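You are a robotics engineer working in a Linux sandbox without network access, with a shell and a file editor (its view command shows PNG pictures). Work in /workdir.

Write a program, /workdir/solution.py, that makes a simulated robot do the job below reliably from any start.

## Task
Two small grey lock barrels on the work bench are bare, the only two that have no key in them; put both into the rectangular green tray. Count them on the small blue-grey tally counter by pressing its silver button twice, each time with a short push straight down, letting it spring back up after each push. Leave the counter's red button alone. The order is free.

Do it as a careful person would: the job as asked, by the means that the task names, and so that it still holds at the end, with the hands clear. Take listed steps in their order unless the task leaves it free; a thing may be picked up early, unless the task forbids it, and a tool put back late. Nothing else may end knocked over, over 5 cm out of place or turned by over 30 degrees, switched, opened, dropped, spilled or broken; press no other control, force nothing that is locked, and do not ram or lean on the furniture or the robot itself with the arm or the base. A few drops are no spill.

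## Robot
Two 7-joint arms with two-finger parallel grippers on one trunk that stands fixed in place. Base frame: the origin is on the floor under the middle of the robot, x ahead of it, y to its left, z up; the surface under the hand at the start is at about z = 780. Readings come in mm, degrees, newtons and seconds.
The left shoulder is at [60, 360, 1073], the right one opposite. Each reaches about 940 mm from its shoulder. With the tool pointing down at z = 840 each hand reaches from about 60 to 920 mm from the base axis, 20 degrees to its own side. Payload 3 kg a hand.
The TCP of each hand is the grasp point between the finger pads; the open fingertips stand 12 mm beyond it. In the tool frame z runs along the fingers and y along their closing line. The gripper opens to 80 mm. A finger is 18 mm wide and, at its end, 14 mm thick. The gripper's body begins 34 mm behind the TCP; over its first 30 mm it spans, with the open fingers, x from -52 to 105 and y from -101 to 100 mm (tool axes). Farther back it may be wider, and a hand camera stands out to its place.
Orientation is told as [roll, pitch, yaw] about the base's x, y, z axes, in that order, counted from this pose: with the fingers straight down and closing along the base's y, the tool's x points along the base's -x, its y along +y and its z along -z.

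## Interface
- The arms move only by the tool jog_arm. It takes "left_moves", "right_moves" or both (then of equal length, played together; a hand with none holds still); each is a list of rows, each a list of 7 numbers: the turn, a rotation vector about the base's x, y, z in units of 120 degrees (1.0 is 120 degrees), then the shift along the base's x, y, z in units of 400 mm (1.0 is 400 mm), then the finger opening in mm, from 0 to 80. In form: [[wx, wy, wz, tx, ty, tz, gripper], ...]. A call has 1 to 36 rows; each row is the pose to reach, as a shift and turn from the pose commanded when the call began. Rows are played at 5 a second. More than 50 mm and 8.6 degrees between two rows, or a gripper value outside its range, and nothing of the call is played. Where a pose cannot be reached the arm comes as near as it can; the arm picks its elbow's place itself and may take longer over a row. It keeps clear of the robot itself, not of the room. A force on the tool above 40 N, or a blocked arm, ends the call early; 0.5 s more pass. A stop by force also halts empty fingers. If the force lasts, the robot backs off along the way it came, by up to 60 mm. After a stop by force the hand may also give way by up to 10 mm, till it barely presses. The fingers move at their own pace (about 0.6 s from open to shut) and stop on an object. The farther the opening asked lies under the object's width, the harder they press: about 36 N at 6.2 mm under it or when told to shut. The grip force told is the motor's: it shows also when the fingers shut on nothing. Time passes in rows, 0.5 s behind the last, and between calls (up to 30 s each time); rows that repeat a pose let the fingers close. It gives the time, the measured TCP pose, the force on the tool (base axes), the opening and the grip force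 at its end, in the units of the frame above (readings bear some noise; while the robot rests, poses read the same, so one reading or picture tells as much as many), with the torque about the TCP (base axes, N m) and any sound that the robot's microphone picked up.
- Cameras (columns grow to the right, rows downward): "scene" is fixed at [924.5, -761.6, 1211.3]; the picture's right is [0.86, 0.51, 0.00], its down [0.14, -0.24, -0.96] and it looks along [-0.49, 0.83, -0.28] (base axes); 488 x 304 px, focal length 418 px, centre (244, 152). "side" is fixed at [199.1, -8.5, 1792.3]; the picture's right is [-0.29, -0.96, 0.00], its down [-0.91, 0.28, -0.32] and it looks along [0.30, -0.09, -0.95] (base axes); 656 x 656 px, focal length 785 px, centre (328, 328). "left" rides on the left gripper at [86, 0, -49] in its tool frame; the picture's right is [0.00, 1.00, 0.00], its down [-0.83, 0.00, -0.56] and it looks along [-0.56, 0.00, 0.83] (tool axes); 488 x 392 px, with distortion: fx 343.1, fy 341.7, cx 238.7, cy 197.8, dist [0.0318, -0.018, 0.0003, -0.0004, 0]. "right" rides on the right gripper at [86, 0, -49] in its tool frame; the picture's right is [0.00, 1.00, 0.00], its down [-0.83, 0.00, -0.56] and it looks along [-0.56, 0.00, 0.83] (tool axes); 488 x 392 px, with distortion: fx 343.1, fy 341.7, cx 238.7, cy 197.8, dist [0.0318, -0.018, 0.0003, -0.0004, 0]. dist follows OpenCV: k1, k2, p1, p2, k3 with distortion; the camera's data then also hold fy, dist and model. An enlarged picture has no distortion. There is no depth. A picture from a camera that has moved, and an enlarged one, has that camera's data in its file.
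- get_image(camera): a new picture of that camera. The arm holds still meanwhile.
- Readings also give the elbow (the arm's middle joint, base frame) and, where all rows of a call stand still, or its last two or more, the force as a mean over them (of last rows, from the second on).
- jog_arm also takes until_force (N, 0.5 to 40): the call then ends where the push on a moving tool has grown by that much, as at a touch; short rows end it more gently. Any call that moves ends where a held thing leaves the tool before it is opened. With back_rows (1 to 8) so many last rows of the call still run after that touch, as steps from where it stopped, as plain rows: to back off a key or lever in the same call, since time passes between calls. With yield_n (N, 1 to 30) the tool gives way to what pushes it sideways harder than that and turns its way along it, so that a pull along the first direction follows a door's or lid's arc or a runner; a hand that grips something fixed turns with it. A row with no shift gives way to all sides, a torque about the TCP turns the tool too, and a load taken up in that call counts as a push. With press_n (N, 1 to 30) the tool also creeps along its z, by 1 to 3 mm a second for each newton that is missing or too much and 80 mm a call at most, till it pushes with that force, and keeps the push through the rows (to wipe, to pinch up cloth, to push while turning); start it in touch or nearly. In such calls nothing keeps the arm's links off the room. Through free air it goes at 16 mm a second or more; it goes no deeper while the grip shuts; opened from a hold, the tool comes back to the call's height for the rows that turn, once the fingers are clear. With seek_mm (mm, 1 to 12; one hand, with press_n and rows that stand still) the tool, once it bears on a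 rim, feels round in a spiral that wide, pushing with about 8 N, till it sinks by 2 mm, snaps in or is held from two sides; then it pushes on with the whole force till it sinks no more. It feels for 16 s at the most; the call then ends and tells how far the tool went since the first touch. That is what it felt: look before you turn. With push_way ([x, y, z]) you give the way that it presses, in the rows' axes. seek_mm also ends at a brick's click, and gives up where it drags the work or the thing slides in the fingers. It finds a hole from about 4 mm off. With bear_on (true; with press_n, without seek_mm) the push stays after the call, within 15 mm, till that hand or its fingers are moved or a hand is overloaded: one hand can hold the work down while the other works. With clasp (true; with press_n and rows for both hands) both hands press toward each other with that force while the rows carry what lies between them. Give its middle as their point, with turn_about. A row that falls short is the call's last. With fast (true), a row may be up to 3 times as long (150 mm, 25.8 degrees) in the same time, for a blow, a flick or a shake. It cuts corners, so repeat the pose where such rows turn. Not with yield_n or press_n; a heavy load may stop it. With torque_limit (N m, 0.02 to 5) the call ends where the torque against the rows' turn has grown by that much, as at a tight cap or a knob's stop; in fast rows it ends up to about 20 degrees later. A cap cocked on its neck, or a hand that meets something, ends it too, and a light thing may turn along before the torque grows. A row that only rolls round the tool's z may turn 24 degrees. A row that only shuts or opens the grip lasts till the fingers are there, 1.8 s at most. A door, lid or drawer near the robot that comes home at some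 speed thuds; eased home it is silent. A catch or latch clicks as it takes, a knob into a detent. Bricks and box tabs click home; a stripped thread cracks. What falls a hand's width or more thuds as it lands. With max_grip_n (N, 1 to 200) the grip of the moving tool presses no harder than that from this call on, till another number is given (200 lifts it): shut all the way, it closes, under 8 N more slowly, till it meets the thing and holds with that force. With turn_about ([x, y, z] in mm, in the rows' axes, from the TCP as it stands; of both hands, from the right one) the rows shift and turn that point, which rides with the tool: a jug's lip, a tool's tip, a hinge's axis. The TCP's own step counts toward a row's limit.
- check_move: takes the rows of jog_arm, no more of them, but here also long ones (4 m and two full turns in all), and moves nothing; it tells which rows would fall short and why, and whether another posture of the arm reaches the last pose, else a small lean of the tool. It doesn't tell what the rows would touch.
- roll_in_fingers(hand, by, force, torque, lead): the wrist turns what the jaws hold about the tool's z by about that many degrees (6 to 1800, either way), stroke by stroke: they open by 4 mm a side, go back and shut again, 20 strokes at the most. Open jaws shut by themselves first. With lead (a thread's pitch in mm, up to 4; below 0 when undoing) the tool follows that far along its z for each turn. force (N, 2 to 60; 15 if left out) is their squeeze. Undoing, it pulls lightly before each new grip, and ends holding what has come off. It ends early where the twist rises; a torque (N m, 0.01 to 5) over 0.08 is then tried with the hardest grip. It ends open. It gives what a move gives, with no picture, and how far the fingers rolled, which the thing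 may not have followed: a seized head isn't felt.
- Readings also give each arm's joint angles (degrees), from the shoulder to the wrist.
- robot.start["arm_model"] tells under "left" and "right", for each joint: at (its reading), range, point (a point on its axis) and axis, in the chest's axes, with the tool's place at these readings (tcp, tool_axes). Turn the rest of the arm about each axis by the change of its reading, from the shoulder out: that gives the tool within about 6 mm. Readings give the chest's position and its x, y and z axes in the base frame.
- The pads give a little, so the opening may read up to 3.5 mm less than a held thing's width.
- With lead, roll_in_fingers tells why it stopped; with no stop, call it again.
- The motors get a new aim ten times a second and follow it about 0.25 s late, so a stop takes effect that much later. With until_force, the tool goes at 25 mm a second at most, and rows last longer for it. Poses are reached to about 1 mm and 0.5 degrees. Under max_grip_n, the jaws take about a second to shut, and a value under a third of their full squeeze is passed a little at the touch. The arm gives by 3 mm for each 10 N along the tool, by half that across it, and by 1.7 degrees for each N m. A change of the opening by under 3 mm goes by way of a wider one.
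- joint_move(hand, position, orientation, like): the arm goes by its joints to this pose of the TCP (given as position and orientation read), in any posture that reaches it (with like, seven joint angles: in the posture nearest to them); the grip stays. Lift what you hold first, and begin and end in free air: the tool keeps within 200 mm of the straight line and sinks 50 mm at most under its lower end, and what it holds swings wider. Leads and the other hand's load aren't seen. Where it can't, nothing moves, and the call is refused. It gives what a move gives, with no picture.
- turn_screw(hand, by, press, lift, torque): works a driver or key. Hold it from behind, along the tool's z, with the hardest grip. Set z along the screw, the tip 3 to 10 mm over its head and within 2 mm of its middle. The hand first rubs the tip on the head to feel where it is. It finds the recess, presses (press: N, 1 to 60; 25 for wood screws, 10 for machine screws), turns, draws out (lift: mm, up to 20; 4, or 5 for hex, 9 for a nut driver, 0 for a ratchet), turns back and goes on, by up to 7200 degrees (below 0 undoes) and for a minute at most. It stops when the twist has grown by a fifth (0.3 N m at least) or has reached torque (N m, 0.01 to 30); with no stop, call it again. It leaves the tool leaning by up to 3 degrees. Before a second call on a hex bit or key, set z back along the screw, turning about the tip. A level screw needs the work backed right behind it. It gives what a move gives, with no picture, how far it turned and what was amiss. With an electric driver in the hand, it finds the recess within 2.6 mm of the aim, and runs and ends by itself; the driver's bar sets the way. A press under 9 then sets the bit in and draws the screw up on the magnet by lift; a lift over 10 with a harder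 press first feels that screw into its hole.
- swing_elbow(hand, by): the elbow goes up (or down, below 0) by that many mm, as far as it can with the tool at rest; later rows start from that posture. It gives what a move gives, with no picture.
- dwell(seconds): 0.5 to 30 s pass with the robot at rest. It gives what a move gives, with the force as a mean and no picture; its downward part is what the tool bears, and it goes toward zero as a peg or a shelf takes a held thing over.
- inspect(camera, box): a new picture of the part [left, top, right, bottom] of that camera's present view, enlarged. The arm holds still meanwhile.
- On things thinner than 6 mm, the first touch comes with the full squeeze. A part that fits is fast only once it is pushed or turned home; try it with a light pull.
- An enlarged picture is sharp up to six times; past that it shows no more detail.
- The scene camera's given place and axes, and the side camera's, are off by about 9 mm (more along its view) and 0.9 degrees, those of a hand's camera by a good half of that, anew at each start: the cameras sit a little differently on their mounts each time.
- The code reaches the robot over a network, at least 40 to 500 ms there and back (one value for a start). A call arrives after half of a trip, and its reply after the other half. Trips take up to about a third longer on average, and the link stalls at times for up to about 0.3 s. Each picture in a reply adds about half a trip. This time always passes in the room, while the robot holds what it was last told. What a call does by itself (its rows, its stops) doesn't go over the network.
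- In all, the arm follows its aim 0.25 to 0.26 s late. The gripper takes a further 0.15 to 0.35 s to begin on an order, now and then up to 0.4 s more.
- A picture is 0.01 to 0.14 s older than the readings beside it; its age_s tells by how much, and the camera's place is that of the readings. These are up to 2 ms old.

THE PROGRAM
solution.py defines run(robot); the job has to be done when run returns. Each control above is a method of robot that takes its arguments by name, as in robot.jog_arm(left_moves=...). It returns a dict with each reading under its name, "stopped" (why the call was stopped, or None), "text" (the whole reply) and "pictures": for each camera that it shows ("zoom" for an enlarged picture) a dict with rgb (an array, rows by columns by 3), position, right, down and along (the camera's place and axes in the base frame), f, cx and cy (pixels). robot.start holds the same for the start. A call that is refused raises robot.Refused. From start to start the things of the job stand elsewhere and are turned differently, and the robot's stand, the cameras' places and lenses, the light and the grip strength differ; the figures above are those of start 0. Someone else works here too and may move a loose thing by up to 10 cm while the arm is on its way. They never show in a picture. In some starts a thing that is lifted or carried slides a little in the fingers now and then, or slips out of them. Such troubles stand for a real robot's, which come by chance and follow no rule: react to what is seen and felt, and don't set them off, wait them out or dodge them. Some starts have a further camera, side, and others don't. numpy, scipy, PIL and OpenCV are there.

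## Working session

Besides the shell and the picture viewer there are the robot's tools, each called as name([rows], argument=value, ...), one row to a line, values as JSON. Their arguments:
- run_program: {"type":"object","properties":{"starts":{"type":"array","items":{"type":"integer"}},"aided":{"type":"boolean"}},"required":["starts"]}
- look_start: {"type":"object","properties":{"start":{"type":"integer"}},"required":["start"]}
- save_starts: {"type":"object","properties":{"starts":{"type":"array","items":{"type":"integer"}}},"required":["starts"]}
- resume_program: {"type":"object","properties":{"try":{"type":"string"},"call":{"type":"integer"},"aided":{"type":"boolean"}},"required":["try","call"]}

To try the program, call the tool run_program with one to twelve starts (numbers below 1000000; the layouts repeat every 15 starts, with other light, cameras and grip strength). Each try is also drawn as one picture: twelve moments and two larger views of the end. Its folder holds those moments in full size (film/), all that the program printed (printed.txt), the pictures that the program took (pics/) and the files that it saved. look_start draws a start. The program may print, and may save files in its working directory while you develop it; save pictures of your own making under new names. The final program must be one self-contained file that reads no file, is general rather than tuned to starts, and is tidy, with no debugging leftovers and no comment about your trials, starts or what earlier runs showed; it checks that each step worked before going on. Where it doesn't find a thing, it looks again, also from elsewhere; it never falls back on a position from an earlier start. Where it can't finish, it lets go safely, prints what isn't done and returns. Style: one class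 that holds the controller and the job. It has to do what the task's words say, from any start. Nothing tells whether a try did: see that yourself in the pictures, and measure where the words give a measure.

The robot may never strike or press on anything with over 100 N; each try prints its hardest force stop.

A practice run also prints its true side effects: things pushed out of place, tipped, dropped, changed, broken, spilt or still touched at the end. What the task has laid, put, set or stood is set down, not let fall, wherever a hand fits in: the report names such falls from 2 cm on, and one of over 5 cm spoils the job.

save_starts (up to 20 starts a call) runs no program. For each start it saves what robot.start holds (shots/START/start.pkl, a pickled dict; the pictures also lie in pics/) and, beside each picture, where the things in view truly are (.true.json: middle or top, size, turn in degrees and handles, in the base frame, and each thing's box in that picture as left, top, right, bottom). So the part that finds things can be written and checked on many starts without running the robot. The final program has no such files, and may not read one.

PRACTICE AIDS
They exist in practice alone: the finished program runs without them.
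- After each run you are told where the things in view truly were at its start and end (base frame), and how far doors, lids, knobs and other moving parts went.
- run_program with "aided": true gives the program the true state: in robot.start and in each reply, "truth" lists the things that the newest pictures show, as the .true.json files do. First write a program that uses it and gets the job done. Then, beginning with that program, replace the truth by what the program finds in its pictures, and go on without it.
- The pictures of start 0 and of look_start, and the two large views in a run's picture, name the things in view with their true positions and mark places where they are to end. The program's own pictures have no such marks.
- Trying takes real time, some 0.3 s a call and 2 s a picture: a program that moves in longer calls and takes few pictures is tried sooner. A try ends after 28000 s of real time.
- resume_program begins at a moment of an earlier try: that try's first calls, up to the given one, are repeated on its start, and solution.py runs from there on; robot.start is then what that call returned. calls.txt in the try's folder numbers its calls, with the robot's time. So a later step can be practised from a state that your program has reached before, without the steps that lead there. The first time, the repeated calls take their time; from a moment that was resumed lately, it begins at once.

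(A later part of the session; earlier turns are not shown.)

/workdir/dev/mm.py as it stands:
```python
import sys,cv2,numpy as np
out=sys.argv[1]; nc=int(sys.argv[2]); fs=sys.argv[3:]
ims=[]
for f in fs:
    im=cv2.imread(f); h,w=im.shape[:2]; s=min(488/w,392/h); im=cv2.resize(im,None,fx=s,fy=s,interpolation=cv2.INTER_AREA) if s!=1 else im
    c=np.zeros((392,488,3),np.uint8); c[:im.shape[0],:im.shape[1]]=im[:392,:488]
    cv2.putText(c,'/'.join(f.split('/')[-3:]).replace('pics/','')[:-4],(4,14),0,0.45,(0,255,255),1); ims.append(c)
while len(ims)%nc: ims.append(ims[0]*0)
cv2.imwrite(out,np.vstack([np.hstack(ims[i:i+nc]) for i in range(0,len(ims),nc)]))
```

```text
truly, at the end (base frame, mm): lock barrel middle [784.0, 83.0, 786.0], turned -150.0 degrees; parts tray middle [335.0, -117.0, 797.0], turned -136.0 degrees; lock barrel middle [529.0, -7.0, 786.0], turned 87.0 degrees; count key middle [504.0, -293.0, 830.0], slid to -0.0 (shut 0.0, open 6.0); zero key middle [504.0, -264.0, 830.0], slid to -0.0 (shut 0.0, open 6.0); lock set middle [597.0, -252.0, 786.0], turned -95.0 degrees; lock set middle [597.0, -353.0, 786.0], turned 95.0 degrees; key pair middle [708.0, -315.0, 801.0], turned -11.0 degrees; key pair middle [703.0, -244.0, 789.0], turned -29.0 degrees; key pair middle [694.0, -211.0, 793.0], turned -53.0 degrees; lock set middle [719.0, -249.0, 802.0], turned 28.0 degrees; lock set middle [733.0, -264.0, 796.0], turned 55.0 degrees; lock set middle [703.0, -186.0, 804.0], turned -3.0 degrees; lock set middle [719.0, -304.0, 790.0], turned 23.0 degrees; key pair middle [730.0, -322.0, 801.0], turned 82.0 degrees; lock set middle [700.0, -151.0, 812.0], turned -51.0 degrees
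truly, parts that move: count key slides from 0 (shut) to 6 (open) mm: -0 at the start, -0 to -0 on the way, -0 at the end; zero key slides from 0 (shut) to 6 (open) mm: -0 at the start, -0 to -0 on the way, -0 at the end
29.6] [0.1, -0.1, -0.3] F [0.2, 0.5, 0.1] w 79.8 0.1 q [23.8, 18.8, 15.1, 116.3, -6.9, 45.6, 42.7] el [214.3, 269.8, 1346.5] stop None t 23.9 []
go  left [761.2 122.5 924.4] -> [762.3, 125.1, 926.0] [0.0, -18.9, -60.2] F [-1.3, -0.7, 0.3] w 79.8 0.0 q [-5.3, 39.7, 26.3, 91.9, -4.5, 38.2, -43.4] el [322.4, 348.3, 1269.4] stop None t 26.5 []
go  left [772.6 102.7 858.2] -> [770.6, 102.3, 856.2] [0.0, -18.8, -59.9] F [0.0, -0.6, -0.1] w 49.9 0.0 q [-0.9, 48.5, 23.5, 87.4, -6.9, 33.5, -41.5] el [347.5, 333.8, 1226.7] stop None t 28.6 []
go  left [761.2 122.5 924.4] -> [761.1, 120.5, 921.7] [0.0, -18.9, -59.8] F [1.2, -1.1, -0.4] w 80.0 0.0 q [-4.6, 39.9, 25.9, 92.2, -4.6, 37.4, -42.5] el [324.6, 343.2, 1271.2] stop None t 30.6 []
go  left [ 450  350 1150] -> [450.3, 354.4, 1150.6] [0.0, -0.6, -0.1] F [0.5, 0.3, -0.1] w 80.0 0.0 q [-19.6, -32.5, 16.9, 137.2, 9.4, 73.7, -7.9] el [-28.1, 303.9, 1382.7] stop None t 33.9 []
go  right [ 450 -100 1350] -> [445.8, -99.6, 1347.6] [-0.2, 0.1, 0.0] F [-0.2, -0.1, -0.5] w 79.9 0.0 q [5.8, -12.7, 23.4, 90.2, 5.0, 101.6, 29.7] el [58.6, -327.7, 1399.9] stop None t 36.4 []
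go  right [ 462.     0.  1173.9] -> [460.5, 3.8, 1177.2] [0.2, 24.9, -0.1] F [0.3, 0.0, 0.0] w 79.9 0.0 q [10.8, 10.4, 28.3, 89.6, 11.1, 100.3, 39.9] el [179.8, -295.2, 1370.8] stop None t 38.7 []
go  right [ 482.9   81.5 1046.4] -> [485.7, 84.0, 1045.0] [-0.1, 0.0, -39.9] F [0.2, 0.5, 0.1] w 79.9 0.0 q [22.2, 14.1, 26.0, 105.6, -6.9, 62.0, 90.8] el [184.6, -272.7, 1358.1] stop None t 41.7 []
go  right [451.    0.  966.6] -> [453.0, -2.6, 966.5] [0.3, -8.0, 0.0] F [-0.3, 0.5, 0.1] w 79.9 0.0 q [16.8, 3.1, 26.4, 133.5, -10.8, 38.1, 51.3] el [138.1, -299.7, 1386.0] stop None t 44.5 []
go  right [ 482.9  -81.5 1046.4] -> [481.7, -81.6, 1046.6] [0.0, -0.1, 40.1] F [-0.1, 0.3, 0.2] w 79.9 0.0 q [12.7, -6.0, 20.3, 129.0, 2.5, 56.6, -8.5] el [96.8, -322.6, 1393.7] stop None t 47.3 []
go  right [ 469.8 -258.8  980.2] -> [469.7, -259.9, 978.6] [-0.4, 0.4, -45.3] F [-0.7, 0.2, -0.2] w 79.9 0.1 q [-2.1, -14.2, 16.1, 148.6, 5.6, 45.7, 54.8] el [59.9, -338.1, 1400.8] stop None t 51.1 []
go  right [ 504. -263.  910.] -> [503.5, -262.6, 910.9] [0.2, -0.1, 0.4] F [0.4, -0.4, 0.8] w 0.0 29.4 q [-0.3, -0.1, 12.6, 145.9, 0.3, 34.1, 11.7] el [140.8, -344.0, 1388.7] stop None t 53.9 []
go  right [ 504. -295.  880.] -> [502.6, -296.3, 880.9] [0.2, 0.0, -0.3] F [0.2, 0.8, -0.5] w 0.0 29.9 q [-2.4, 3.4, 10.4, 147.7, -0.9, 28.9, 9.1] el [161.4, -349.5, 1381.1] stop None t 55.9 []

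start 6: the program ran to its end; ended at 57 s after 40 calls; force stops 0; side effects: none; picture: runs/004_start6/film.png
truly, at the start (base frame, mm): lock barrel middle [784.0, 83.0, 786.0], turned -150.0 degrees; parts tray middle [412.0, -53.0, 797.0], turned -12.0 degrees; lock barrel middle [529.0, -7.0, 786.0], turned 87.0 degrees; count key middle [504.0, -293.0, 830.0], slid to -0.0 (shut 0.0, open 6.0); zero key middle [504.0, -264.0, 830.0], slid to -0.0 (shut 0.0, open 6.0); lock set middle [597.0, -353.0, 786.0], turned 95.0 degrees; lock set middle [597.0, -252.0, 786.0], turned -95.0 degrees; key pair middle [708.0, -316.0, 801.0], turned -11.0 degrees; lock set middle [719.0, -250.0, 802.0], turned 28.0 degrees; key pair middle [730.0, -323.0, 801.0], turned 82.0 degrees; lock set middle [743.0, -284.0, 810.0], turned -90.0 degrees; lock set middle [733.0, -264.0, 796.0], turned 55.0 degrees; key pair middle [703.0, -245.0, 789.0], turned -29.0 degrees; lock set middle [785.0, -313.0, 818.0], turned 14.0 degrees; lock set middle [719.0, -304.0, 790.0], turned 23.0 degrees; lock set middle [703.0, -187.0, 804.0], turned -3.0 degrees
truly, at the end (base frame, mm): lock barrel middle [784.0, 83.0, 786.0], turned -150.0 degrees; parts tray middle [412.0, -53.0, 797.0], turned -12.0 degrees; lock barrel middle [529.0, -7.0, 786.0], turned 87.0 degrees; count key middle [504.0, -293.0, 830.0], slid to -0.0 (shut 0.0, open 6.0); zero key middle [504.0, -264.0, 830.0], slid to -0.0 (shut 0.0, open 6.0); lock set middle [597.0, -252.0, 786.0], turned -95.0 degrees; lock set middle [597.0, -353.0, 786.0], turned 95.0 degrees; key pair middle [708.0, -316.0, 801.0], turned -11.0 degrees; key pair middle [703.0, -245.0, 789.0], turned -29.0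 degrees; key pair middle [694.0, -212.0, 793.0], turned -53.0 degrees; lock set middle [719.0, -250.0, 802.0], turned 28.0 degrees; lock set middle [733.0, -264.0, 796.0], turned 55.0 degrees; lock set middle [703.0, -187.0, 804.0], turned -3.0 degrees; lock set middle [719.0, -304.0, 790.0], turned 23.0 degrees; key pair middle [730.0, -323.0, 801.0], turned 82.0 degrees; lock set middle [700.0, -151.0, 812.0], turned -51.0 degrees
truly, parts that move: count key slides from 0 (shut) to 6 (open) mm: -0 at the start, -0 to -0 on the way, -0 at the end; zero key slides from 0 (shut) to 6 (open) mm: -0 at the start, -0 to -0 on the way, -0 at the end; test lock turns from 0 (shut) to 90 (open) degrees: 0 at the start, 0 to 0 on the way, 0 at the end; spare key turns from -30 (shut) to 150 (open) degrees: -0 at the start, -0 to -0 on the way, -0 at the end
-7.1, 931.1] [0.1, 0.1, -0.1] F [0.2, 0.0, 0.0] w 79.8 0.2 q [32.1, 18.1, 6.2, 116.4, -2.7, 45.8, 39.8] el [203.7, 260.5, 1348.3] stop None t 22.2 []
go  left [761.2 122.5 924.4] -> [762.5, 121.4, 925.1] [0.1, -19.2, -60.2] F [0.4, -0.2, -0.2] w 79.8 0.1 q [0.9, 38.3, 19.2, 91.9, 2.8, 37.7, -47.5] el [316.0, 328.5, 1271.2] stop None t 24.7 []
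go  left [772.6 102.7 858.2] -> [771.7, 102.7, 857.1] [-0.3, -19.0, -59.5] F [0.0, 0.8, -1.3] w 50.0 0.1 q [4.0, 47.2, 17.5, 87.2, 1.2, 33.5, -45.9] el [341.8, 315.1, 1230.6] stop None t 27.0 []
go  left [761.2 122.5 924.4] -> [761.0, 122.2, 924.5] [0.1, -19.2, -60.1] F [0.5, -0.2, -0.3] w 80.0 0.0 q [0.6, 38.1, 19.4, 92.5, 2.7, 37.3, -47.4] el [315.1, 332.3, 1274.4] stop None t 28.8 []
go  left [ 450  350 1150] -> [449.7, 351.0, 1149.8] [-0.1, -0.2, 0.1] F [0.4, -0.1, 0.2] w 80.0 0.1 q [-9.4, -31.2, 8.9, 137.3, 4.9, 73.4, -3.0] el [-29.3, 333.7, 1385.1] stop None t 32.0 []
go  right [ 450 -100 1350] -> [448.9, -102.0, 1350.8] [0.0, 0.0, 0.0] F [1.0, -0.6, -1.5] w 80.1 0.0 q [5.3, -12.4, 23.5, 89.4, 5.0, 102.0, 29.3] el [60.8, -329.4, 1397.5] stop None t 35.2 []
go  right [ 462.     0.  1173.9] -> [463.1, 0.5, 1174.8] [0.0, 25.3, -0.2] F [0.5, 0.2, -0.9] w 80.1 0.1 q [10.4, 10.9, 28.4, 89.4, 10.8, 100.7, 39.6] el [182.0, -297.2, 1370.2] stop None t 38.1 []
go  right [ 482.9   81.5 1046.4] -> [482.7, 81.7, 1044.4] [0.1, -0.1, -39.7] F [0.0, 0.0, 0.4] w 80.1 0.0 q [21.8, 13.4, 26.4, 106.7, -6.9, 61.4, 90.6] el [179.7, -274.0, 1361.2] stop None t 41.4 []
go  right [451.    0.  966.6] -> [451.8, -0.1, 966.9] [-0.1, -8.0, 0.2] F [-0.7, -0.3, -0.3] w 80.1 0.1 q [16.7, 3.4, 26.8, 133.1, -11.3, 38.7, 51.8] el [137.0, -297.4, 1378.8] stop None t 44.0 []
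go  right [ 482.9  -81.5 1046.4] -> [483.1, -80.9, 1047.2] [-0.1, 0.1, 39.7] F [0.1, 0.6, -0.5] w 80.1 0.0 q [12.5, -5.7, 20.6, 128.5, 2.2, 57.0, -8.0] el [98.4, -317.9, 1394.8] stop None t 46.8 []
go  right [ 469.8 -258.8  980.2] -> [469.4, -258.7, 979.6] [-0.2, 0.0, -44.9] F [-0.3, -0.2, -0.5] w 80.1 0.1 q [-2.3, -14.4, 16.4, 148.7, 5.5, 45.5, 54.7] el [59.0, -333.5, 1396.6] stop None t 51.1 []
go  right [ 504. -263.  910.] -> [503.6, -261.8, 910.7] [0.0, 0.0, 0.0] F [0.6, -0.7, -0.5] w 0.1 23.0 q [-0.4, 0.0, 12.9, 145.8, 0.0, 34.2, 12.4] el [141.6, -339.7, 1391.3] stop None t 53.7 []
go  right [ 504. -295.  880.] -> [504.3, -295.8, 880.9] [0.1, 0.0, -0.2] F [0.5, -0.5, 0.6] w 0.1 22.9 q [-2.6, 3.7, 10.6, 147.3, -1.2, 29.1, 9.3] el [161.8, -348.1, 1380.2] stop None t 55.5 []

start 9: the program ran to its end; ended at 51 s after 40 calls; force stops 0; side effects: none; picture: runs/004_start9/film.png
truly, at the start (base frame, mm): lock barrel middle [784.0, 33.0, 786.0], turned -150.0 degrees; parts tray middle [430.0, -184.0, 797.0], turned 70.0 degrees; lock barrel middle [529.0, -57.0, 786.0], turned 87.0 degrees; count key middle [504.0, -343.0, 830.0], slid to -0.0 (shut 0.0, open 6.0); zero key middle [504.0, -314.0, 830.0], slid to -0.0 (shut 0.0, open 6.0); lock set middle [645.0, -86.0, 789.0], turned 150.0 degrees; lock set middle [704.0, -128.0, 799.0], turned 4.0 degrees; key pair middle [694.0, -148.0, 809.0], turned 79.0 degrees; key pair middle [728.0, -98.0, 792.0], turned -164.0 degrees; key pair middle [724.0, -144.0, 803.0], turned 29.0 degrees; lock set middle [768.0, -101.0, 804.0], turned 179.0 degrees; lock set middle [713.0, -132.0, 788.0], turned 97.0 degrees; lock set middle [777.0, -122.0, 831.0], turned -107.0 degrees; lock set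 middle [597.0, -302.0, 786.0], turned -95.0 degrees; lock set middle [779.0, -117.0, 818.0], turned 143.0 degrees; lock set middle [687.0, -186.0, 794.0], turned -80.0 degrees
truly, at the end (base frame, mm): lock barrel middle [784.0, 33.0, 786.0], turned -150.0 degrees; parts tray middle [430.0, -184.0, 797.0], turned 70.0 degrees; lock barrel middle [529.0, -57.0, 786.0], turned 87.0 degrees; count key middle [504.0, -343.0, 830.0], slid to -0.0 (shut 0.0, open 6.0); zero key middle [504.0, -314.0, 830.0], slid to -0.0 (shut 0.0, open 6.0); lock set middle [597.0, -302.0, 786.0], turned -95.0 degrees; lock set middle [597.0, -403.0, 786.0], turned 95.0 degrees; key pair middle [708.0, -366.0, 801.0], turned -11.0 degrees; key pair middle [703.0, -295.0, 789.0], turned -29.0 degrees; key pair middle [694.0, -262.0, 793.0], turned -53.0 degrees; lock set middle [719.0, -300.0, 802.0], turned 28.0 degrees; lock set middle [733.0, -314.0, 796.0], turned 55.0 degrees; lock set middle [703.0, -237.0, 804.0], turned -3.0 degrees; lock set middle [719.0, -354.0, 790.0], turned 23.0 degrees; lock set middle [700.0, -201.0, 812.0], turned -51.0 degrees; key pair middle [730.0, -373.0, 801.0], turned 82.0 degrees
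truly, parts that move: count key slides from 0 (shut) to 6 (open) mm: -0 at the start, -0 to -0 on the way, -0 at the end; zero key slides from 0 (shut) to 6 (open) mm: -0 at the start, -0 to -0 on the way, -0 at the end; test lock turns from 0 (shut) to 90 (open) degrees: 0 at the start, 0 to 0 on the way, 0 at the end
6, 930.4] [0.0, 0.2, -0.2] F [-0.5, -0.7, -0.6] w 79.7 0.0 q [27.7, 23.3, 14.9, 109.3, -7.7, 48.5, 46.3] el [225.6, 250.2, 1331.8] stop None t 20.5 []
go  left [761.2  72.5 924.4] -> [759.3, 72.3, 926.4] [-0.2, -19.3, -60.0] F [-0.3, -0.8, 0.1] w 79.7 0.1 q [-1.2, 42.3, 26.9, 88.2, -7.4, 38.5, -37.6] el [330.7, 328.1, 1255.7] stop None t 22.9 []
go  left [772.6  52.7 858.2] -> [774.2, 49.8, 857.6] [0.1, -18.9, -59.6] F [-0.1, -0.6, -0.7] w 49.9 0.0 q [3.9, 52.2, 23.6, 80.7, -9.9, 35.7, -35.7] el [353.8, 306.6, 1206.6] stop None t 25.1 []
go  left [761.2  72.5 924.4] -> [761.7, 74.1, 924.9] [0.1, -18.9, -60.1] F [-0.1, 0.4, -0.2] w 80.2 0.0 q [-0.7, 42.6, 26.3, 87.5, -7.6, 39.0, -37.7] el [328.5, 324.8, 1256.9] stop None t 27.2 []
go  left [ 450  350 1150] -> [449.8, 347.6, 1149.8] [0.0, -0.4, -0.1] F [0.6, -0.1, -0.7] w 80.2 0.0 q [-18.4, -32.4, 16.7, 137.2, 9.3, 73.8, -6.8] el [-28.1, 304.9, 1381.1] stop None t 30.3 []
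go  right [ 450 -100 1350] -> [449.7, -99.1, 1349.0] [-0.1, 0.0, 0.0] F [0.3, -0.8, 0.2] w 80.2 0.0 q [7.8, -11.8, 21.8, 89.4, 4.3, 101.7, 30.1] el [66.1, -327.9, 1398.6] stop None t 32.8 []
go  right [ 462.     0.  1173.9] -> [460.8, -0.4, 1172.0] [-0.1, 25.1, -0.2] F [0.7, 0.7, 1.1] w 80.2 0.1 q [12.4, 10.2, 26.1, 90.4, 11.1, 100.1, 39.1] el [178.6, -297.7, 1371.4] stop None t 34.7 []
go  right [ 482.9   81.5 1046.4] -> [483.6, 82.4, 1048.7] [0.1, 0.1, -39.8] F [0.0, 0.4, 0.4] w 80.2 0.1 q [23.3, 13.3, 24.7, 106.1, -6.1, 61.9, 90.1] el [180.2, -270.7, 1362.0] stop None t 37.1 []
go  right [451.    0.  966.6] -> [451.8, -1.5, 966.2] [0.1, -8.0, 0.1] F [0.9, 0.2, 1.1] w 80.2 0.0 q [18.4, 3.2, 25.0, 133.5, -10.9, 38.2, 51.5] el [138.6, -297.4, 1382.5] stop None t 39.7 []
go  right [ 482.9  -81.5 1046.4] -> [482.2, -80.4, 1045.1] [0.1, 0.0, 40.0] F [0.1, -0.8, 0.6] w 80.2 0.0 q [14.2, -5.7, 18.9, 128.9, 2.4, 56.5, -8.3] el [97.8, -322.5, 1395.9] stop None t 42.1 []
go  right [ 469.8 -308.8  980.2] -> [469.8, -308.8, 980.9] [-0.1, -0.2, -45.1] F [-0.9, -0.2, 0.6] w 80.2 0.0 q [-4.2, -16.0, 11.6, 150.4, 4.1, 45.3, 49.2] el [51.4, -339.7, 1398.0] stop None t 45.7 []
go  right [ 504. -313.  910.] -> [504.8, -314.4, 910.6] [-0.1, 0.2, 0.0] F [-0.1, 0.3, 0.4] w 0.1 31.0 q [-1.7, -1.0, 7.6, 147.0, 0.0, 34.2, 5.9] el [138.1, -353.0, 1389.1] stop None t 48.1 []
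go  right [ 504. -345.  880.] -> [502.9, -343.9, 879.7] [0.1, -0.2, -0.2] F [0.3, 0.2, 0.7] w 0.1 31.6 q [-3.7, 3.0, 5.7, 148.5, -0.5, 28.3, 2.6] el [157.9, -360.7, 1382.5] stop None t 49.7 []

start 10: the program ran to its end; ended at 49 s after 40 calls; force stops 0; side effects: none; picture: runs/004_start10/film.png
truly, at the start (base frame, mm): lock barrel middle [834.0, 133.0, 786.0], turned -150.0 degrees; parts tray middle [381.0, 14.0, 797.0], turned -86.0 degrees; lock barrel middle [579.0, 43.0, 786.0], turned 87.0 degrees; count key middle [554.0, -243.0, 830.0], slid to -0.0 (shut 0.0, open 6.0); lock set middle [695.0, 14.0, 789.0], turned 150.0 degrees; zero key middle [554.0, -214.0, 830.0], slid to -0.0 (shut 0.0, open 6.0); lock set middle [647.0, -302.0, 786.0], turned 95.0 degrees; key pair middle [744.0, -47.0, 809.0], turned 79.0 degrees; lock set middle [754.0, -28.0, 799.0], turned 4.0 degrees; key pair middle [758.0, -265.0, 801.0], turned -11.0 degrees; lock set middle [647.0, -202.0, 786.0], turned -95.0 degrees; key pair middle [774.0, -43.0, 803.0], turned 29.0 degrees; lock set middle [737.0, -86.0, 794.0], turned -80.0 degrees; key pair middle [780.0, -272.0, 801.0], turned 82.0 degrees; lock set middle [763.0, -31.0, 788.0], turned 97.0 degrees; key pair middle [778.0, 2.0, 792.0], turned -164.0 degrees
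truly, at the end (base frame, mm): lock barrel middle [834.0, 133.0, 786.0], turned -150.0 degrees; parts tray middle [381.0, 14.0, 797.0], turned -86.0 degrees; lock barrel middle [579.0, 43.0, 786.0], turned 87.0 degrees; count key middle [554.0, -243.0, 830.0], slid to -0.0 (shut 0.0, open 6.0); zero key middle [554.0, -214.0, 830.0], slid to -0.0 (shut 0.0, open 6.0); lock set middle [647.0, -202.0, 786.0], turned -95.0 degrees; lock set middle [647.0, -302.0, 786.0], turned 95.0 degrees; key pair middle [758.0, -265.0, 801.0], turned -11.0 degrees; key pair middle [753.0, -194.0, 789.0], turned -29.0 degrees; key pair middle [744.0, -161.0, 793.0], turned -53.0 degrees; lock set middle [769.0, -199.0, 802.0], turned 28.0 degrees; lock set middle [783.0, -214.0, 796.0], turned 55.0 degrees; lock set middle [753.0, -136.0, 804.0], turned -3.0 degrees; lock set middle [769.0, -254.0, 790.0], turned 23.0 degrees; key pair middle [780.0, -272.0, 801.0], turned 82.0 degrees; lock set middle [750.0, -101.0, 812.0], turned -51.0 degrees
truly, parts that move: count key slides from 0 (shut) to 6 (open) mm: -0 at the start, -0 to -0 on the way, -0 at the end; zero key slides from 0 (shut) to 6 (open) mm: -0 at the start, -0 to -0 on the way, -0 at the end
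 931.8] [0.1, -0.3, -0.2] F [0.3, 0.4, 0.0] w 80.1 0.0 q [20.0, 20.1, 11.9, 113.8, -6.0, 46.5, 35.1] el [224.0, 278.4, 1343.2] stop None t 19.2 []
go  left [811.2 172.5 924.4] -> [810.9, 169.9, 925.2] [0.2, -18.7, -60.0] F [0.4, -0.7, -0.4] w 80.1 0.1 q [-5.8, 46.0, 24.0, 79.9, -4.0, 44.3, -47.9] el [341.6, 354.1, 1241.2] stop None t 22.2 []
go  left [822.6 152.7 858.2] -> [822.0, 154.3, 859.1] [-0.1, -19.1, -59.9] F [-0.4, 0.0, 0.6] w 50.0 0.0 q [-3.0, 54.7, 22.5, 74.6, -5.1, 40.7, -47.9] el [363.9, 345.4, 1192.4] stop None t 24.4 []
go  left [811.2 172.5 924.4] -> [811.3, 172.9, 923.9] [-0.1, -19.1, -59.8] F [-0.2, 0.1, 0.7] w 80.0 0.0 q [-6.4, 46.1, 24.2, 80.1, -3.5, 44.1, -48.5] el [345.6, 358.2, 1237.0] stop None t 26.2 []
go  left [ 450  350 1150] -> [452.0, 349.8, 1148.9] [0.0, -0.1, 0.1] F [0.7, 0.5, -0.7] w 80.0 0.1 q [-18.3, -31.8, 16.5, 136.9, 8.9, 73.9, -6.6] el [-25.8, 306.8, 1382.3] stop None t 29.5 []
go  right [ 450 -100 1350] -> [450.1, -102.0, 1349.8] [0.0, 0.0, 0.0] F [0.2, 0.0, 0.1] w 79.9 0.0 q [6.5, -12.2, 22.4, 89.5, 4.7, 101.8, 29.4] el [65.4, -327.0, 1396.8] stop None t 32.5 []
go  right [ 462.     0.  1173.9] -> [462.0, 0.9, 1173.8] [0.1, 25.0, 0.0] F [0.1, -0.1, 0.6] w 79.9 0.1 q [11.5, 10.5, 27.3, 89.9, 10.9, 100.3, 39.3] el [181.8, -296.4, 1370.7] stop None t 34.4 []
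go  right [ 482.9   81.5 1046.4] -> [482.4, 81.2, 1046.8] [-0.2, 0.3, -40.2] F [0.2, -0.5, 0.5] w 79.9 0.1 q [22.5, 13.3, 25.5, 106.4, -6.1, 61.9, 90.5] el [179.0, -272.0, 1363.7] stop None t 36.8 []
go  right [451.    0.  966.6] -> [451.1, 2.0, 965.9] [-0.1, -8.2, 0.0] F [-0.2, -0.4, 0.6] w 79.9 0.0 q [17.9, 3.6, 25.9, 133.1, -11.8, 38.4, 52.6] el [137.2, -295.4, 1382.6] stop None t 39.7 []
go  right [ 482.9  -81.5 1046.4] -> [482.8, -82.1, 1046.6] [0.2, 0.0, 40.4] F [0.2, 0.9, -0.4] w 79.9 0.1 q [13.2, -5.9, 19.6, 128.9, 2.7, 56.7, -9.2] el [99.3, -322.1, 1393.5] stop None t 41.8 []
go  right [ 519.8 -208.8  980.2] -> [519.5, -208.8, 979.4] [0.1, -0.2, -45.4] F [-0.3, -0.2, -0.4] w 79.9 0.1 q [2.7, -3.9, 15.5, 137.7, 1.3, 45.8, 62.6] el [115.8, -334.9, 1394.5] stop None t 45.0 []
go  right [ 554. -213.  910.] -> [554.8, -212.7, 910.0] [-0.3, 0.3, 0.5] F [-0.9, 0.4, 0.6] w 0.0 32.4 q [1.4, 9.3, 15.1, 133.6, -4.2, 37.9, 19.1] el [190.4, -335.3, 1372.8] stop None t 47.1 []
go  right [ 554. -245.  880.] -> [553.4, -245.8, 880.3] [0.2, -0.2, -0.3] F [0.3, 0.2, 0.3] w 0.0 32.2 q [-0.6, 11.5, 13.2, 136.4, -4.6, 32.3, 16.5] el [201.1, -346.1, 1366.3] stop None t 48.6 []

start 11: the program ran to its end; ended at 44 s after 40 calls; force stops 0; side effects: none; picture: runs/004_start11/film.png
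truly, at the start (base frame, mm): lock barrel middle [784.0, 33.0, 786.0], turned -150.0 degrees; parts tray middle [381.0, -177.0, 797.0], turned -47.0 degrees; lock barrel middle [529.0, -57.0, 786.0], turned 87.0 degrees; count key middle [504.0, -343.0, 830.0], slid to -0.0 (shut 0.0, open 6.0); grease pump middle [607.0, 750.0, 976.0], slid to -0.0 (shut 0.0, open 22.0); sample key middle [560.0, 440.0, 855.0], turned 90.0 degrees; test lock middle [560.0, 446.0, 832.0], turned to 0.0 degrees (shut 0.0, open 90.0); key middle [538.0, 602.0, 807.0], turned 92.0 degrees; zero key middle [504.0, -314.0, 830.0], slid to -0.0 (shut 0.0, open 6.0); spare key middle [533.0, 608.0, 809.0], turned to -8.0 degrees (shut -14.0, open 150.0); parts tray middle [565.0, 575.0, 797.0], turned 178.0 degrees; key middle [598.0, 595.0, 792.0], turned 52.0 degrees; spare key middle [599.0, 608.0, 798.0], turned to 0.6 degrees (shut -40.0, open 150.0); jar lid middle [715.0, 590.0, 859.0], turned 70.0 degrees; desk lamp middle [365.0, -600.0, 1008.0], turned 145.0 degrees; lock set middle [597.0, -302.0, 786.0], turned -95.0 degrees
truly, at the end (base frame, mm): lock barrel middle [784.0, 33.0, 786.0], turned -150.0 degrees; parts tray middle [381.0, -177.0, 797.0], turned -47.0 degrees; lock barrel middle [529.0, -57.0, 786.0], turned 87.0 degrees; count key middle [504.0, -343.0, 830.0], slid to -0.0 (shut 0.0, open 6.0); zero key middle [504.0, -314.0, 830.0], slid to -0.0 (shut 0.0, open 6.0); lock set middle [597.0, -302.0, 786.0], turned -95.0 degrees; lock set middle [597.0, -403.0, 786.0], turned 95.0 degrees; key pair middle [708.0, -365.0, 801.0], turned -11.0 degrees; key pair middle [703.0, -294.0, 789.0], turned -29.0 degrees; key pair middle [694.0, -261.0, 793.0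], turned -53.0 degrees; lock set middle [719.0, -299.0, 802.0], turned 28.0 degrees; lock set middle [733.0, -314.0, 796.0], turned 55.0 degrees; lock set middle [703.0, -236.0, 804.0], turned -3.0 degrees; lock set middle [719.0, -354.0, 790.0], turned 23.0 degrees; key pair middle [730.0, -372.0, 801.0], turned 82.0 degrees; lock set middle [700.0, -201.0, 812.0], turned -51.0 degrees
truly, parts that move: count key slides from 0 (shut) to 6 (open) mm: -0 at the start, -0 to -0 on the way, -0 at the end; grease pump slides from 0 (shut) to 22 (open) mm: -0 at the start, -0 to -0 on the way, -0 at the end; test lock turns from 0 (shut) to 90 (open) degrees: 0 at the start, 0 to 0 on the way, 0 at the end; zero key slides from 0 (shut) to 6 (open) mm: -0 at the start, -0 to -0 on the way, -0 at the end; spare key turns from -14 (shut) to 150 (open) degrees: -8 at the start, -8 to -8 on the way, -8 at the end; spare key turns from -40 (shut) to 150 (open) degrees: 0.6 at the start, 0.6 to 0.6 on the way, 0.6 at the end
.9] [-0.2, 0.0, 0.0] F [0.4, -0.5, 0.5] w 80.0 0.1 q [4.3, 29.1, 41.1, 108.3, -24.1, 51.3, 57.1] el [264.2, 289.1, 1318.4] stop None t 19.3 []
go  left [761.2  72.5 924.4] -> [761.2, 73.2, 924.9] [0.0, -19.1, -60.4] F [0.7, -0.1, 0.8] w 80.0 0.1 q [-16.6, 51.9, 48.4, 86.1, -33.2, 43.5, -24.4] el [348.1, 385.8, 1225.8] stop None t 21.5 []
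go  left [772.6  52.7 858.2] -> [772.5, 52.3, 857.7] [-0.3, -18.8, -59.6] F [-0.6, -0.4, 0.5] w 50.3 0.0 q [-10.0, 59.7, 43.1, 79.6, -35.2, 40.5, -23.2] el [366.5, 355.8, 1181.9] stop None t 22.7 []
go  left [761.2  72.5 924.4] -> [762.1, 72.3, 925.2] [0.3, -19.2, -59.8] F [0.6, 0.5, -0.7] w 79.9 0.1 q [-16.4, 51.7, 48.1, 86.3, -33.7, 43.0, -23.2] el [347.5, 380.9, 1226.0] stop None t 23.9 []
go  left [ 450  350 1150] -> [448.7, 348.7, 1149.6] [0.0, -0.1, -0.3] F [-0.2, -0.5, -0.3] w 79.9 0.0 q [-48.0, -41.6, 39.0, 136.0, 25.2, 79.6, -21.9] el [-8.8, 206.1, 1350.9] stop None t 27.1 []
go  right [ 450 -100 1350] -> [450.4, -98.6, 1350.0] [-0.2, 0.0, 0.0] F [1.3, -0.6, -0.3] w 80.2 0.1 q [7.6, -11.5, 22.1, 88.8, 4.3, 101.9, 30.1] el [68.5, -327.9, 1395.4] stop None t 29.3 []
go  right [ 462.     0.  1173.9] -> [460.9, -0.1, 1175.2] [0.2, 25.0, 0.0] F [-0.3, 0.5, 1.2] w 80.2 0.0 q [12.1, 10.1, 26.4, 90.1, 11.3, 100.3, 39.1] el [177.3, -295.8, 1371.9] stop None t 31.1 []
go  right [ 482.9   81.5 1046.4] -> [483.1, 81.1, 1044.8] [0.0, 0.0, -40.1] F [0.1, 0.1, -0.9] w 80.2 0.0 q [23.2, 13.3, 24.7, 106.6, -6.2, 61.5, 90.5] el [180.4, -269.7, 1364.7] stop None t 33.3 []
go  right [451.    0.  966.6] -> [452.6, -0.1, 967.6] [0.2, -8.1, 0.2] F [0.4, 0.4, 0.5] w 80.2 0.1 q [18.3, 3.2, 25.2, 133.3, -10.9, 38.2, 51.5] el [137.5, -295.3, 1382.7] stop None t 35.3 []
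go  right [ 482.9  -81.5 1046.4] -> [482.7, -82.1, 1046.4] [0.0, 0.1, 39.9] F [0.3, -1.3, -0.5] w 80.2 0.0 q [13.9, -5.8, 19.0, 128.7, 2.2, 56.9, -8.3] el [97.6, -323.0, 1397.8] stop None t 37.4 []
go  right [ 469.8 -308.8  980.2] -> [468.7, -308.2, 980.0] [0.0, 0.2, -45.5] F [-0.1, 0.2, 0.6] w 80.2 0.1 q [-4.2, -15.9, 11.6, 150.5, 4.7, 45.4, 49.1] el [51.8, -344.3, 1399.6] stop None t 40.3 []
go  right [ 504. -313.  910.] -> [504.6, -313.4, 909.7] [-0.2, 0.0, 0.6] F [-0.4, 0.8, 0.0] w 0.0 34.5 q [-1.7, -0.9, 7.8, 147.2, -0.2, 33.7, 5.6] el [137.3, -352.7, 1387.8] stop None t 42.3 []
go  right [ 504. -345.  880.] -> [503.3, -345.7, 880.0] [-0.2, -0.1, 0.0] F [0.1, -0.2, -0.3] w 0.0 34.9 q [-3.9, 3.0, 5.6, 148.3, -1.1, 28.6, 2.7] el [159.6, -359.1, 1386.4] stop None t 43.6 []

start 3: the program ran to its end; ended at 54 s after 40 calls; force stops 0; side effects: none; picture: runs/004_start3/film.png
truly, at the start (base frame, mm): lock barrel middle [784.0, 83.0, 786.0], turned -150.0 degrees; parts tray middle [418.0, -57.0, 797.0], turned 116.0 degrees; lock barrel middle [529.0, -7.0, 786.0], turned 87.0 degrees; count key middle [504.0, -293.0, 830.0], slid to -0.0 (shut 0.0, open 6.0); zero key middle [504.0, -264.0, 830.0], slid to -0.0 (shut 0.0, open 6.0); desk lamp middle [365.0, -551.0, 1008.0], turned 145.0 degrees; lock set middle [597.0, -252.0, 786.0], turned -95.0 degrees; lock set middle [645.0, -36.0, 789.0], turned 150.0 degrees; lock set middle [597.0, -353.0, 786.0], turned 95.0 degrees; lock set middle [704.0, -78.0, 799.0], turned 4.0 degrees; key pair middle [694.0, -98.0, 809.0], turned 79.0 degrees; key pair middle [728.0, -48.0, 792.0], turned -164.0 degrees; key pair middle [724.0, -94.0, 803.0], turned 29.0 degrees; lock set middle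 [768.0, -51.0, 804.0], turned 179.0 degrees; lock set middle [777.0, -72.0, 831.0], turned -107.0 degrees; lock set middle [713.0, -82.0, 788.0], turned 97.0 degrees
truly, at the end (base frame, mm): lock barrel middle [784.0, 83.0, 786.0], turned -150.0 degrees; parts tray middle [418.0, -57.0, 797.0], turned 116.0 degrees; lock barrel middle [529.0, -7.0, 786.0], turned 87.0 degrees; count key middle [504.0, -293.0, 830.0], slid to -0.0 (shut 0.0, open 6.0); zero key middle [504.0, -264.0, 830.0], slid to -0.0 (shut 0.0, open 6.0); lock set middle [597.0, -252.0, 786.0], turned -95.0 degrees; lock set middle [597.0, -353.0, 786.0], turned 95.0 degrees; key pair middle [708.0, -316.0, 801.0], turned -11.0 degrees; key pair middle [703.0, -245.0, 789.0], turned -29.0 degrees; key pair middle [694.0, -212.0, 793.0], turned -53.0 degrees; lock set middle [719.0, -250.0, 802.0], turned 28.0 degrees; lock set middle [733.0, -264.0, 796.0], turned 55.0 degrees; lock set middle [703.0, -187.0, 804.0], turned -3.0 degrees; lock set middle [719.0, -304.0, 790.0], turned 23.0 degrees; key pair middle [730.0, -323.0, 801.0], turned 82.0 degrees; lock set middle [700.0, -151.0, 812.0], turned -51.0 degrees
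truly, parts that move: count key slides from 0 (shut) to 6 (open) mm: -0 at the start, -0 to -0 on the way, -0 at the end; zero key slides from 0 (shut) to 6 (open) mm: -0 at the start, -0 to -0 on the way, -0 at the end
0.7] [-0.2, 0.3, 0.3] F [-0.6, 0.2, -0.8] w 79.9 0.1 q [24.6, 18.3, 13.8, 116.8, -5.5, 45.6, 41.9] el [214.1, 268.8, 1347.2] stop None t 21.8 []
go  left [761.2 122.5 924.4] -> [758.7, 118.3, 920.8] [0.4, -19.2, -60.1] F [-0.2, -0.5, 0.4] w 79.9 0.1 q [-3.9, 39.4, 25.1, 93.0, -3.8, 36.4, -43.1] el [322.8, 342.6, 1269.1] stop None t 25.0 []
go  left [772.6 102.7 858.2] -> [773.1, 107.3, 859.6] [-0.1, -19.0, -60.0] F [0.4, -0.2, -0.5] w 50.1 0.0 q [-0.9, 48.2, 23.0, 87.2, -5.5, 33.9, -42.9] el [347.4, 331.8, 1228.5] stop None t 27.9 []
go  left [761.2 122.5 924.4] -> [762.0, 120.3, 924.4] [-0.1, -19.1, -60.0] F [0.1, 0.1, 0.4] w 79.8 0.0 q [-4.1, 39.7, 25.2, 91.8, -3.5, 37.8, -43.5] el [321.9, 343.5, 1270.5] stop None t 30.1 []
go  left [ 450  350 1150] -> [450.5, 349.2, 1151.5] [-0.2, 0.1, 0.0] F [0.7, 0.7, 0.5] w 79.8 0.1 q [-16.3, -31.5, 14.8, 136.5, 8.1, 74.4, -5.9] el [-27.6, 310.3, 1383.4] stop None t 33.4 []
go  right [ 450 -100 1350] -> [448.0, -102.9, 1347.5] [-0.2, 0.0, 0.0] F [-0.4, -0.1, 0.1] w 79.9 0.1 q [9.3, -12.4, 20.2, 90.3, 4.2, 101.5, 29.9] el [61.8, -333.4, 1397.6] stop None t 35.8 []
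go  right [ 462.     0.  1173.9] -> [462.9, 0.8, 1174.0] [0.0, 25.3, -0.2] F [-0.6, -0.8, 0.4] w 79.9 0.0 q [13.7, 10.6, 24.7, 89.4, 11.4, 100.7, 39.2] el [181.0, -294.9, 1371.3] stop None t 37.8 []
go  right [ 482.9   81.5 1046.4] -> [484.1, 82.8, 1048.9] [0.2, -0.2, -39.7] F [-0.4, 0.1, -0.3] w 79.9 0.1 q [24.7, 13.1, 23.3, 106.0, -6.1, 61.9, 90.0] el [178.5, -272.3, 1364.7] stop None t 40.4 []
go  right [451.    0.  966.6] -> [450.0, -1.3, 965.7] [0.1, -8.3, 0.2] F [0.4, 0.2, 0.1] w 79.9 0.0 q [19.9, 3.0, 23.7, 133.8, -11.2, 37.9, 51.8] el [136.5, -300.6, 1384.5] stop None t 42.9 []
go  right [ 482.9  -81.5 1046.4] -> [483.6, -82.2, 1047.3] [-0.1, 0.3, 39.7] F [-0.4, 0.6, -0.1] w 79.9 0.0 q [15.4, -5.6, 17.6, 128.5, 1.9, 57.2, -7.9] el [96.1, -326.1, 1394.2] stop None t 45.3 []
go  right [ 469.8 -258.8  980.2] -> [468.9, -258.8, 976.3] [-0.1, 0.2, -45.2] F [-0.6, -0.8, 0.0] w 79.9 0.0 q [0.6, -14.0, 13.4, 149.0, 4.7, 45.0, 55.6] el [60.6, -341.5, 1399.5] stop None t 48.8 []
go  right [ 504. -263.  910.] -> [504.7, -262.1, 913.1] [-0.2, -0.1, 0.2] F [-0.4, -0.4, -0.7] w 0.0 21.1 q [2.6, -0.2, 9.8, 145.6, -0.4, 34.5, 12.6] el [142.2, -343.6, 1389.0] stop None t 51.3 []
go  right [ 504. -295.  880.] -> [503.5, -294.8, 880.5] [0.3, -0.1, 0.1] F [0.7, 1.0, 0.6] w 0.0 21.1 q [0.4, 3.5, 7.7, 147.6, -0.4, 28.8, 8.4] el [159.1, -348.9, 1383.9] stop None t 52.9 []
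```

```bash
cd /workdir; cat > dev/cal.py <<'E'
import pickle,glob,cv2,numpy as np,time,itertools
from scipy.optimize import least_squares
from scipy.spatial.transform import Rotation as Rot
def cam(p,q):
    A=np.c_[p['right'],p['down'],p['along']]; u,_,vt=np.linalg.svd(A); A=u@vt
    return p['position']+A@q[:3], A@Rot.from_rotvec(q[3:6],degrees=True).as_matrix()
def K(p): return np.array([[p['f'],0,p['cx']],[0,p.get('fy',p['f']),p['cy']],[0,0,1]]),np.array(p.get('dist',np.zeros(5)),float)
def norm(p,uv): 
    k,d=K(p); n=cv2.undistortPoints(np.array(uv,float).reshape(-1,1,2),k,d).reshape(-1,2); return np.c_[n,np.ones(len(n))]
def proj(p,q,P):
    o,A=cam(p,q); k,d=K(p); c=(P-o)@A; x=c[...,0]/c[...,2]; y=c[...,1]/c[...,2]; r=np.minimum(x*x+y*y,1.2); s=1+d[0]*r+d[1]*r*r
    return np.stack([k[0,2]+k[0,0]*(x*s+2*d[2]*x*y+d[3]*(r+2*x*x)),k[1,2]+k[1,1]*(y*s+d[2]*(r+2*y*y)+2*d[3]*x*y)],-1)
def hit(p,q,n,z):
    o,A=cam(p,q); d=n@A.T; return o+d*((z-o[2])/d[:,2])[:,None]
def planecal(ps):
    X,Y=np.meshgrid(np.arange(330,900,1.),np.arange(-330,330,1.),indexing='ij'); P=np.dstack([X,Y,0*X+780]); z=np.zeros(6)
    ims=[]
    for p in ps:
        uv=proj(p,z,P).astype(np.float32); g=p['rgb'].astype(np.float32)[...,1:].mean(2)
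        o=cv2.remap(g,uv[...,0],uv[...,1],cv2.INTER_CUBIC); o[uv[...,1]>285]=0
        ok=cv2.erode((o>.62*np.percentile(o[o>0],75)).astype(np.uint8),np.ones((35,35)),borderValue=0)
        hp=(cv2.GaussianBlur(o,(0,0),1)-cv2.GaussianBlur(o,(0,0),4))
        ims.append((hp,ok))
    M=[]
    for i,j in itertools.combinations(range(len(ps)),2):
        a,b=ims[i][0],ims[j][0]; m=ims[i][1]&ims[j][1]; m[:36]=0;m[-36:]=0;m[:,:36]=0;m[:,-36:]=0
        c=cv2.goodFeaturesToTrack(a,60,.01,15,mask=m,blockSize=7)
        if c is None: continue
        A=[];Bb=[]
        for x,y in c.reshape(-1,2).astype(int):
            s=cv2.matchTemplate(b[y-35:y+36,x-35:x+36],a[y-13:y+14,x-13:x+14],cv2.TM_CCOEFF_NORMED)
            _,v,_,(u,w)=cv2.minMaxLoc(s)
            if v>.7 and 0<u<44 and 0<w<44:
                du=.5*(s[w,u-1]-s[w,u+1])/(s[w,u-1]-2*v+s[w,u+1]); dw=.5*(s[w-1,u]-s[w+1,u])/(s[w-1,u]-2*v+s[w+1,u])
                A.append(P[y,x]); Bb.append(P[y,x]+[w+dw-22,u+du-22,0])
        if A: M.append((i,j,norm(ps[i],proj(ps[i],z,np.array(A))),norm(ps[j],proj(ps[j],z,np.array(Bb)))))
    def res(q):
        return np.r_[np.concatenate([(hit(ps[i],q,a,q[6])-hit(ps[j],q,b,q[6]))[:,:2].ravel() for i,j,a,b in M])/.7,q[:3]/5,q[3:6]/.5,(q[6]-780)/10]
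    r=least_squares(res,np.r_[z,780],loss='soft_l1'); r=least_squares(res,r.x,loss='cauchy')
    return r.x,sum(len(m[2]) for m in M),np.median(abs(r.fun))*.7,np.mean(abs(r.fun)<3)
def redc(p):
    r=p['rgb'].astype(int); m=((r[...,0]>1.5*r[...,1])&(r[...,0]>1.4*r[...,2])&(r[...,0]>90)).astype(np.uint8)
    m=cv2.morphologyEx(m,cv2.MORPH_CLOSE,np.ones((5,5)))
    n,l,s,c=cv2.connectedComponentsWithStats(m); return c[1+np.argmax(s[1:,4])]
def barc(p,near):
    r=p['rgb'].astype(float); g=r[...,0]; bg=cv2.morphologyEx(g,cv2.MORPH_CLOSE,np.ones((61,61)))
    m=(g<.7*bg).astype(np.uint8); m=cv2.morphologyEx(m,cv2.MORPH_CLOSE,np.ones((5,5)))
    n,l,s,c=cv2.connectedComponentsWithStats(m); d=np.linalg.norm(c-near,axis=1)+1e3*(s[:,4]<150); d[0]=1e9; return c[np.argmin(d)]
if __name__=='__main__':
  np.set_printoptions(precision=1,suppress=True,linewidth=200)
  for f in sorted(glob.glob('runs/004_*/log.pkl')):
    L=pickle.load(open(f,'rb')); T=L[0][1]['truth']
    for h in('left','right'):
        ps=[l['pictures'][h] for t,l in L if t=='survey' and h in l['pictures']][:4]
        t0=time.time(); q,n,med,inl=planecal(ps); e=[];e0=[]
        for t,l in L:
            if h=='right' and t in('c1','c2'):
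                p=l['pictures'][h]; k=np.array([x for x in T if x['name']=='zero key'][0]['centre'])
                nn=norm(p,redc(p)); e.append((hit(p,q,nn,830.5)[0]-k)[:2]); e0.append((hit(p,q*0,nn,830.5)[0]-k)[:2])
            if h=='left' and t=='low':
                p=l['pictures'][h]; k=min([np.array(x['centre']) for x in T if x['name']=='lock barrel'],key=lambda c:np.linalg.norm(c-p['position']))
                nn=norm(p,barc(p,proj(p,q,k))); e.append((hit(p,q,nn,786.5)[0]-k)[:2]); e0.append((hit(p,q*0,nn,786.5)[0]-k)[:2])
        print(f[9:-8],h,q,n,'%.2f %.2f %.1fs'%(med,inl,time.time()-t0),'err',np.ravel(e),'raw',np.ravel(e0))
E
python3 dev/cal.py; python3 dev/mm.py dev/a.png 4 $(ls runs/004_start5/pics/*.png | grep -v 000_ | tail -n 12 | head -9) $(ls runs/004_start10/pics/*side.png | tail -1) $(ls runs/004_start0/pics/*side.png | tail -1) $(ls runs/004_start10/pics/*scene.png | tail -1)
```

```text
start0 left [ -1.5  -2.9   1.6   0.4   0.1   0.1 780.8] 235 0.19 1.00 0.4s err [-3.5  0.6 -1.5  3.1] raw [ 1.3  1.9  3.  -2.1]
start0 right [ -0.3  -2.2   8.6  -0.   -0.1   0.2 780.5] 259 0.14 1.00 0.2s err [1.9 0.3 1.9 0.6] raw [4.8 0.8 6.8 3.9]
start1 left [ -3.9  -1.3 -17.8  -0.1   0.6  -0.1 780.4] 245 0.13 0.99 0.3s err [-4.   0.2 -1.5  3.1] raw [-2.7  2.1  1.1  2.7]
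start1 right [ -0.8  -5.3  -3.4  -0.3   0.7  -0.5 779.3] 260 0.13 1.00 0.2s err [0.9 0.4 1.1 0.8] raw [ 6.4 -0.7  7.1 -0.4]
start10 left [  0.3  -1.6  -5.2  -0.4  -0.4   0.2 780.7] 251 0.14 1.00 0.3s err [-4.1  0.5 -1.5  2.5] raw [-3.4  1.2 -0.4  2. ]
start10 right [  1.3   6.2   3.4  -0.2  -0.5   0.5 778.7] 250 0.13 0.99 0.2s err [0.2 0.5 0.6 0.8] raw [-7.8  0.4 -7.9  0.4]
start11 left [  5.2  -0.1  -6.8   0.4   0.1  -0.6 782.9] 284 0.38 0.99 0.3s err [-2.7  0.8 -1.   2.5] raw [-1.5 -4.4 -4.7 -1.6]
start11 right [ -2.6  -0.6 -13.9  -0.4  -0.1  -0.3 778.8] 286 0.31 1.00 0.3s err [-0.2 -0.1  0.2  0.4] raw [-0.8  2.7 -2.3 -0.5]
start3 left [  4.1   3.4  -9.    0.1   0.1   0.1 780. ] 248 0.16 0.99 0.3s err [-4.5 -0.5 -2.2  3. ] raw [-7.7 -4.4 -7.7  4.8]
start3 right [  1.6  -3.2 -11.6   0.5   0.4   0.1 778.3] 234 0.15 0.99 0.2s err [-0.9  0.  -0.6  0.3] raw [ 4.6 -2.6  2.8 -4.3]
start5 left [  5.2   0.7  -6.2   0.3   0.1  -0.6 780.6] 292 0.10 1.00 0.3s err [-3.8  1.1 -1.2  3.7] raw [-3.7 -4.1 -5.9  1.1]
start5 right [ -3.5  -1.2  -8.8  -0.4   0.1   0.1 779.7] 290 0.12 1.00 0.2s err [0.6 0.9 0.9 1.8] raw [ 0.8  4.  -0.3  2.6]
start6 left [ -3.5  -1.8   2.6   0.4  -0.8  -0.1 780.8] 216 0.17 1.00 0.3s err [-3.6  1.6 -0.5  3.7] raw [-0.1  7.5  7.2  2.5]
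start6 right [ -1.4   2.9  -2.9  -0.4  -0.3  -0.3 779.1] 243 0.17 0.99 0.2s err [ 0.6  1.6 -0.2  1.8] raw [-4.   3.8 -5.1  2.3]
start9 left [ -1.3   1.7  -3.5  -0.    0.3   0.5 779.8] 255 0.15 0.99 0.3s err [-5.4 -0.1 -2.5  4. ] raw [-7.2  0.4 -3.4  6.4]
start9 right [ -3.9  -5.9  -1.1  -0.2  -0.1  -0.3 777.8] 270 0.15 1.00 0.2s err [-0.7  0.5 -0.5  1.2] raw [6.  4.7 7.1 6. ]
```

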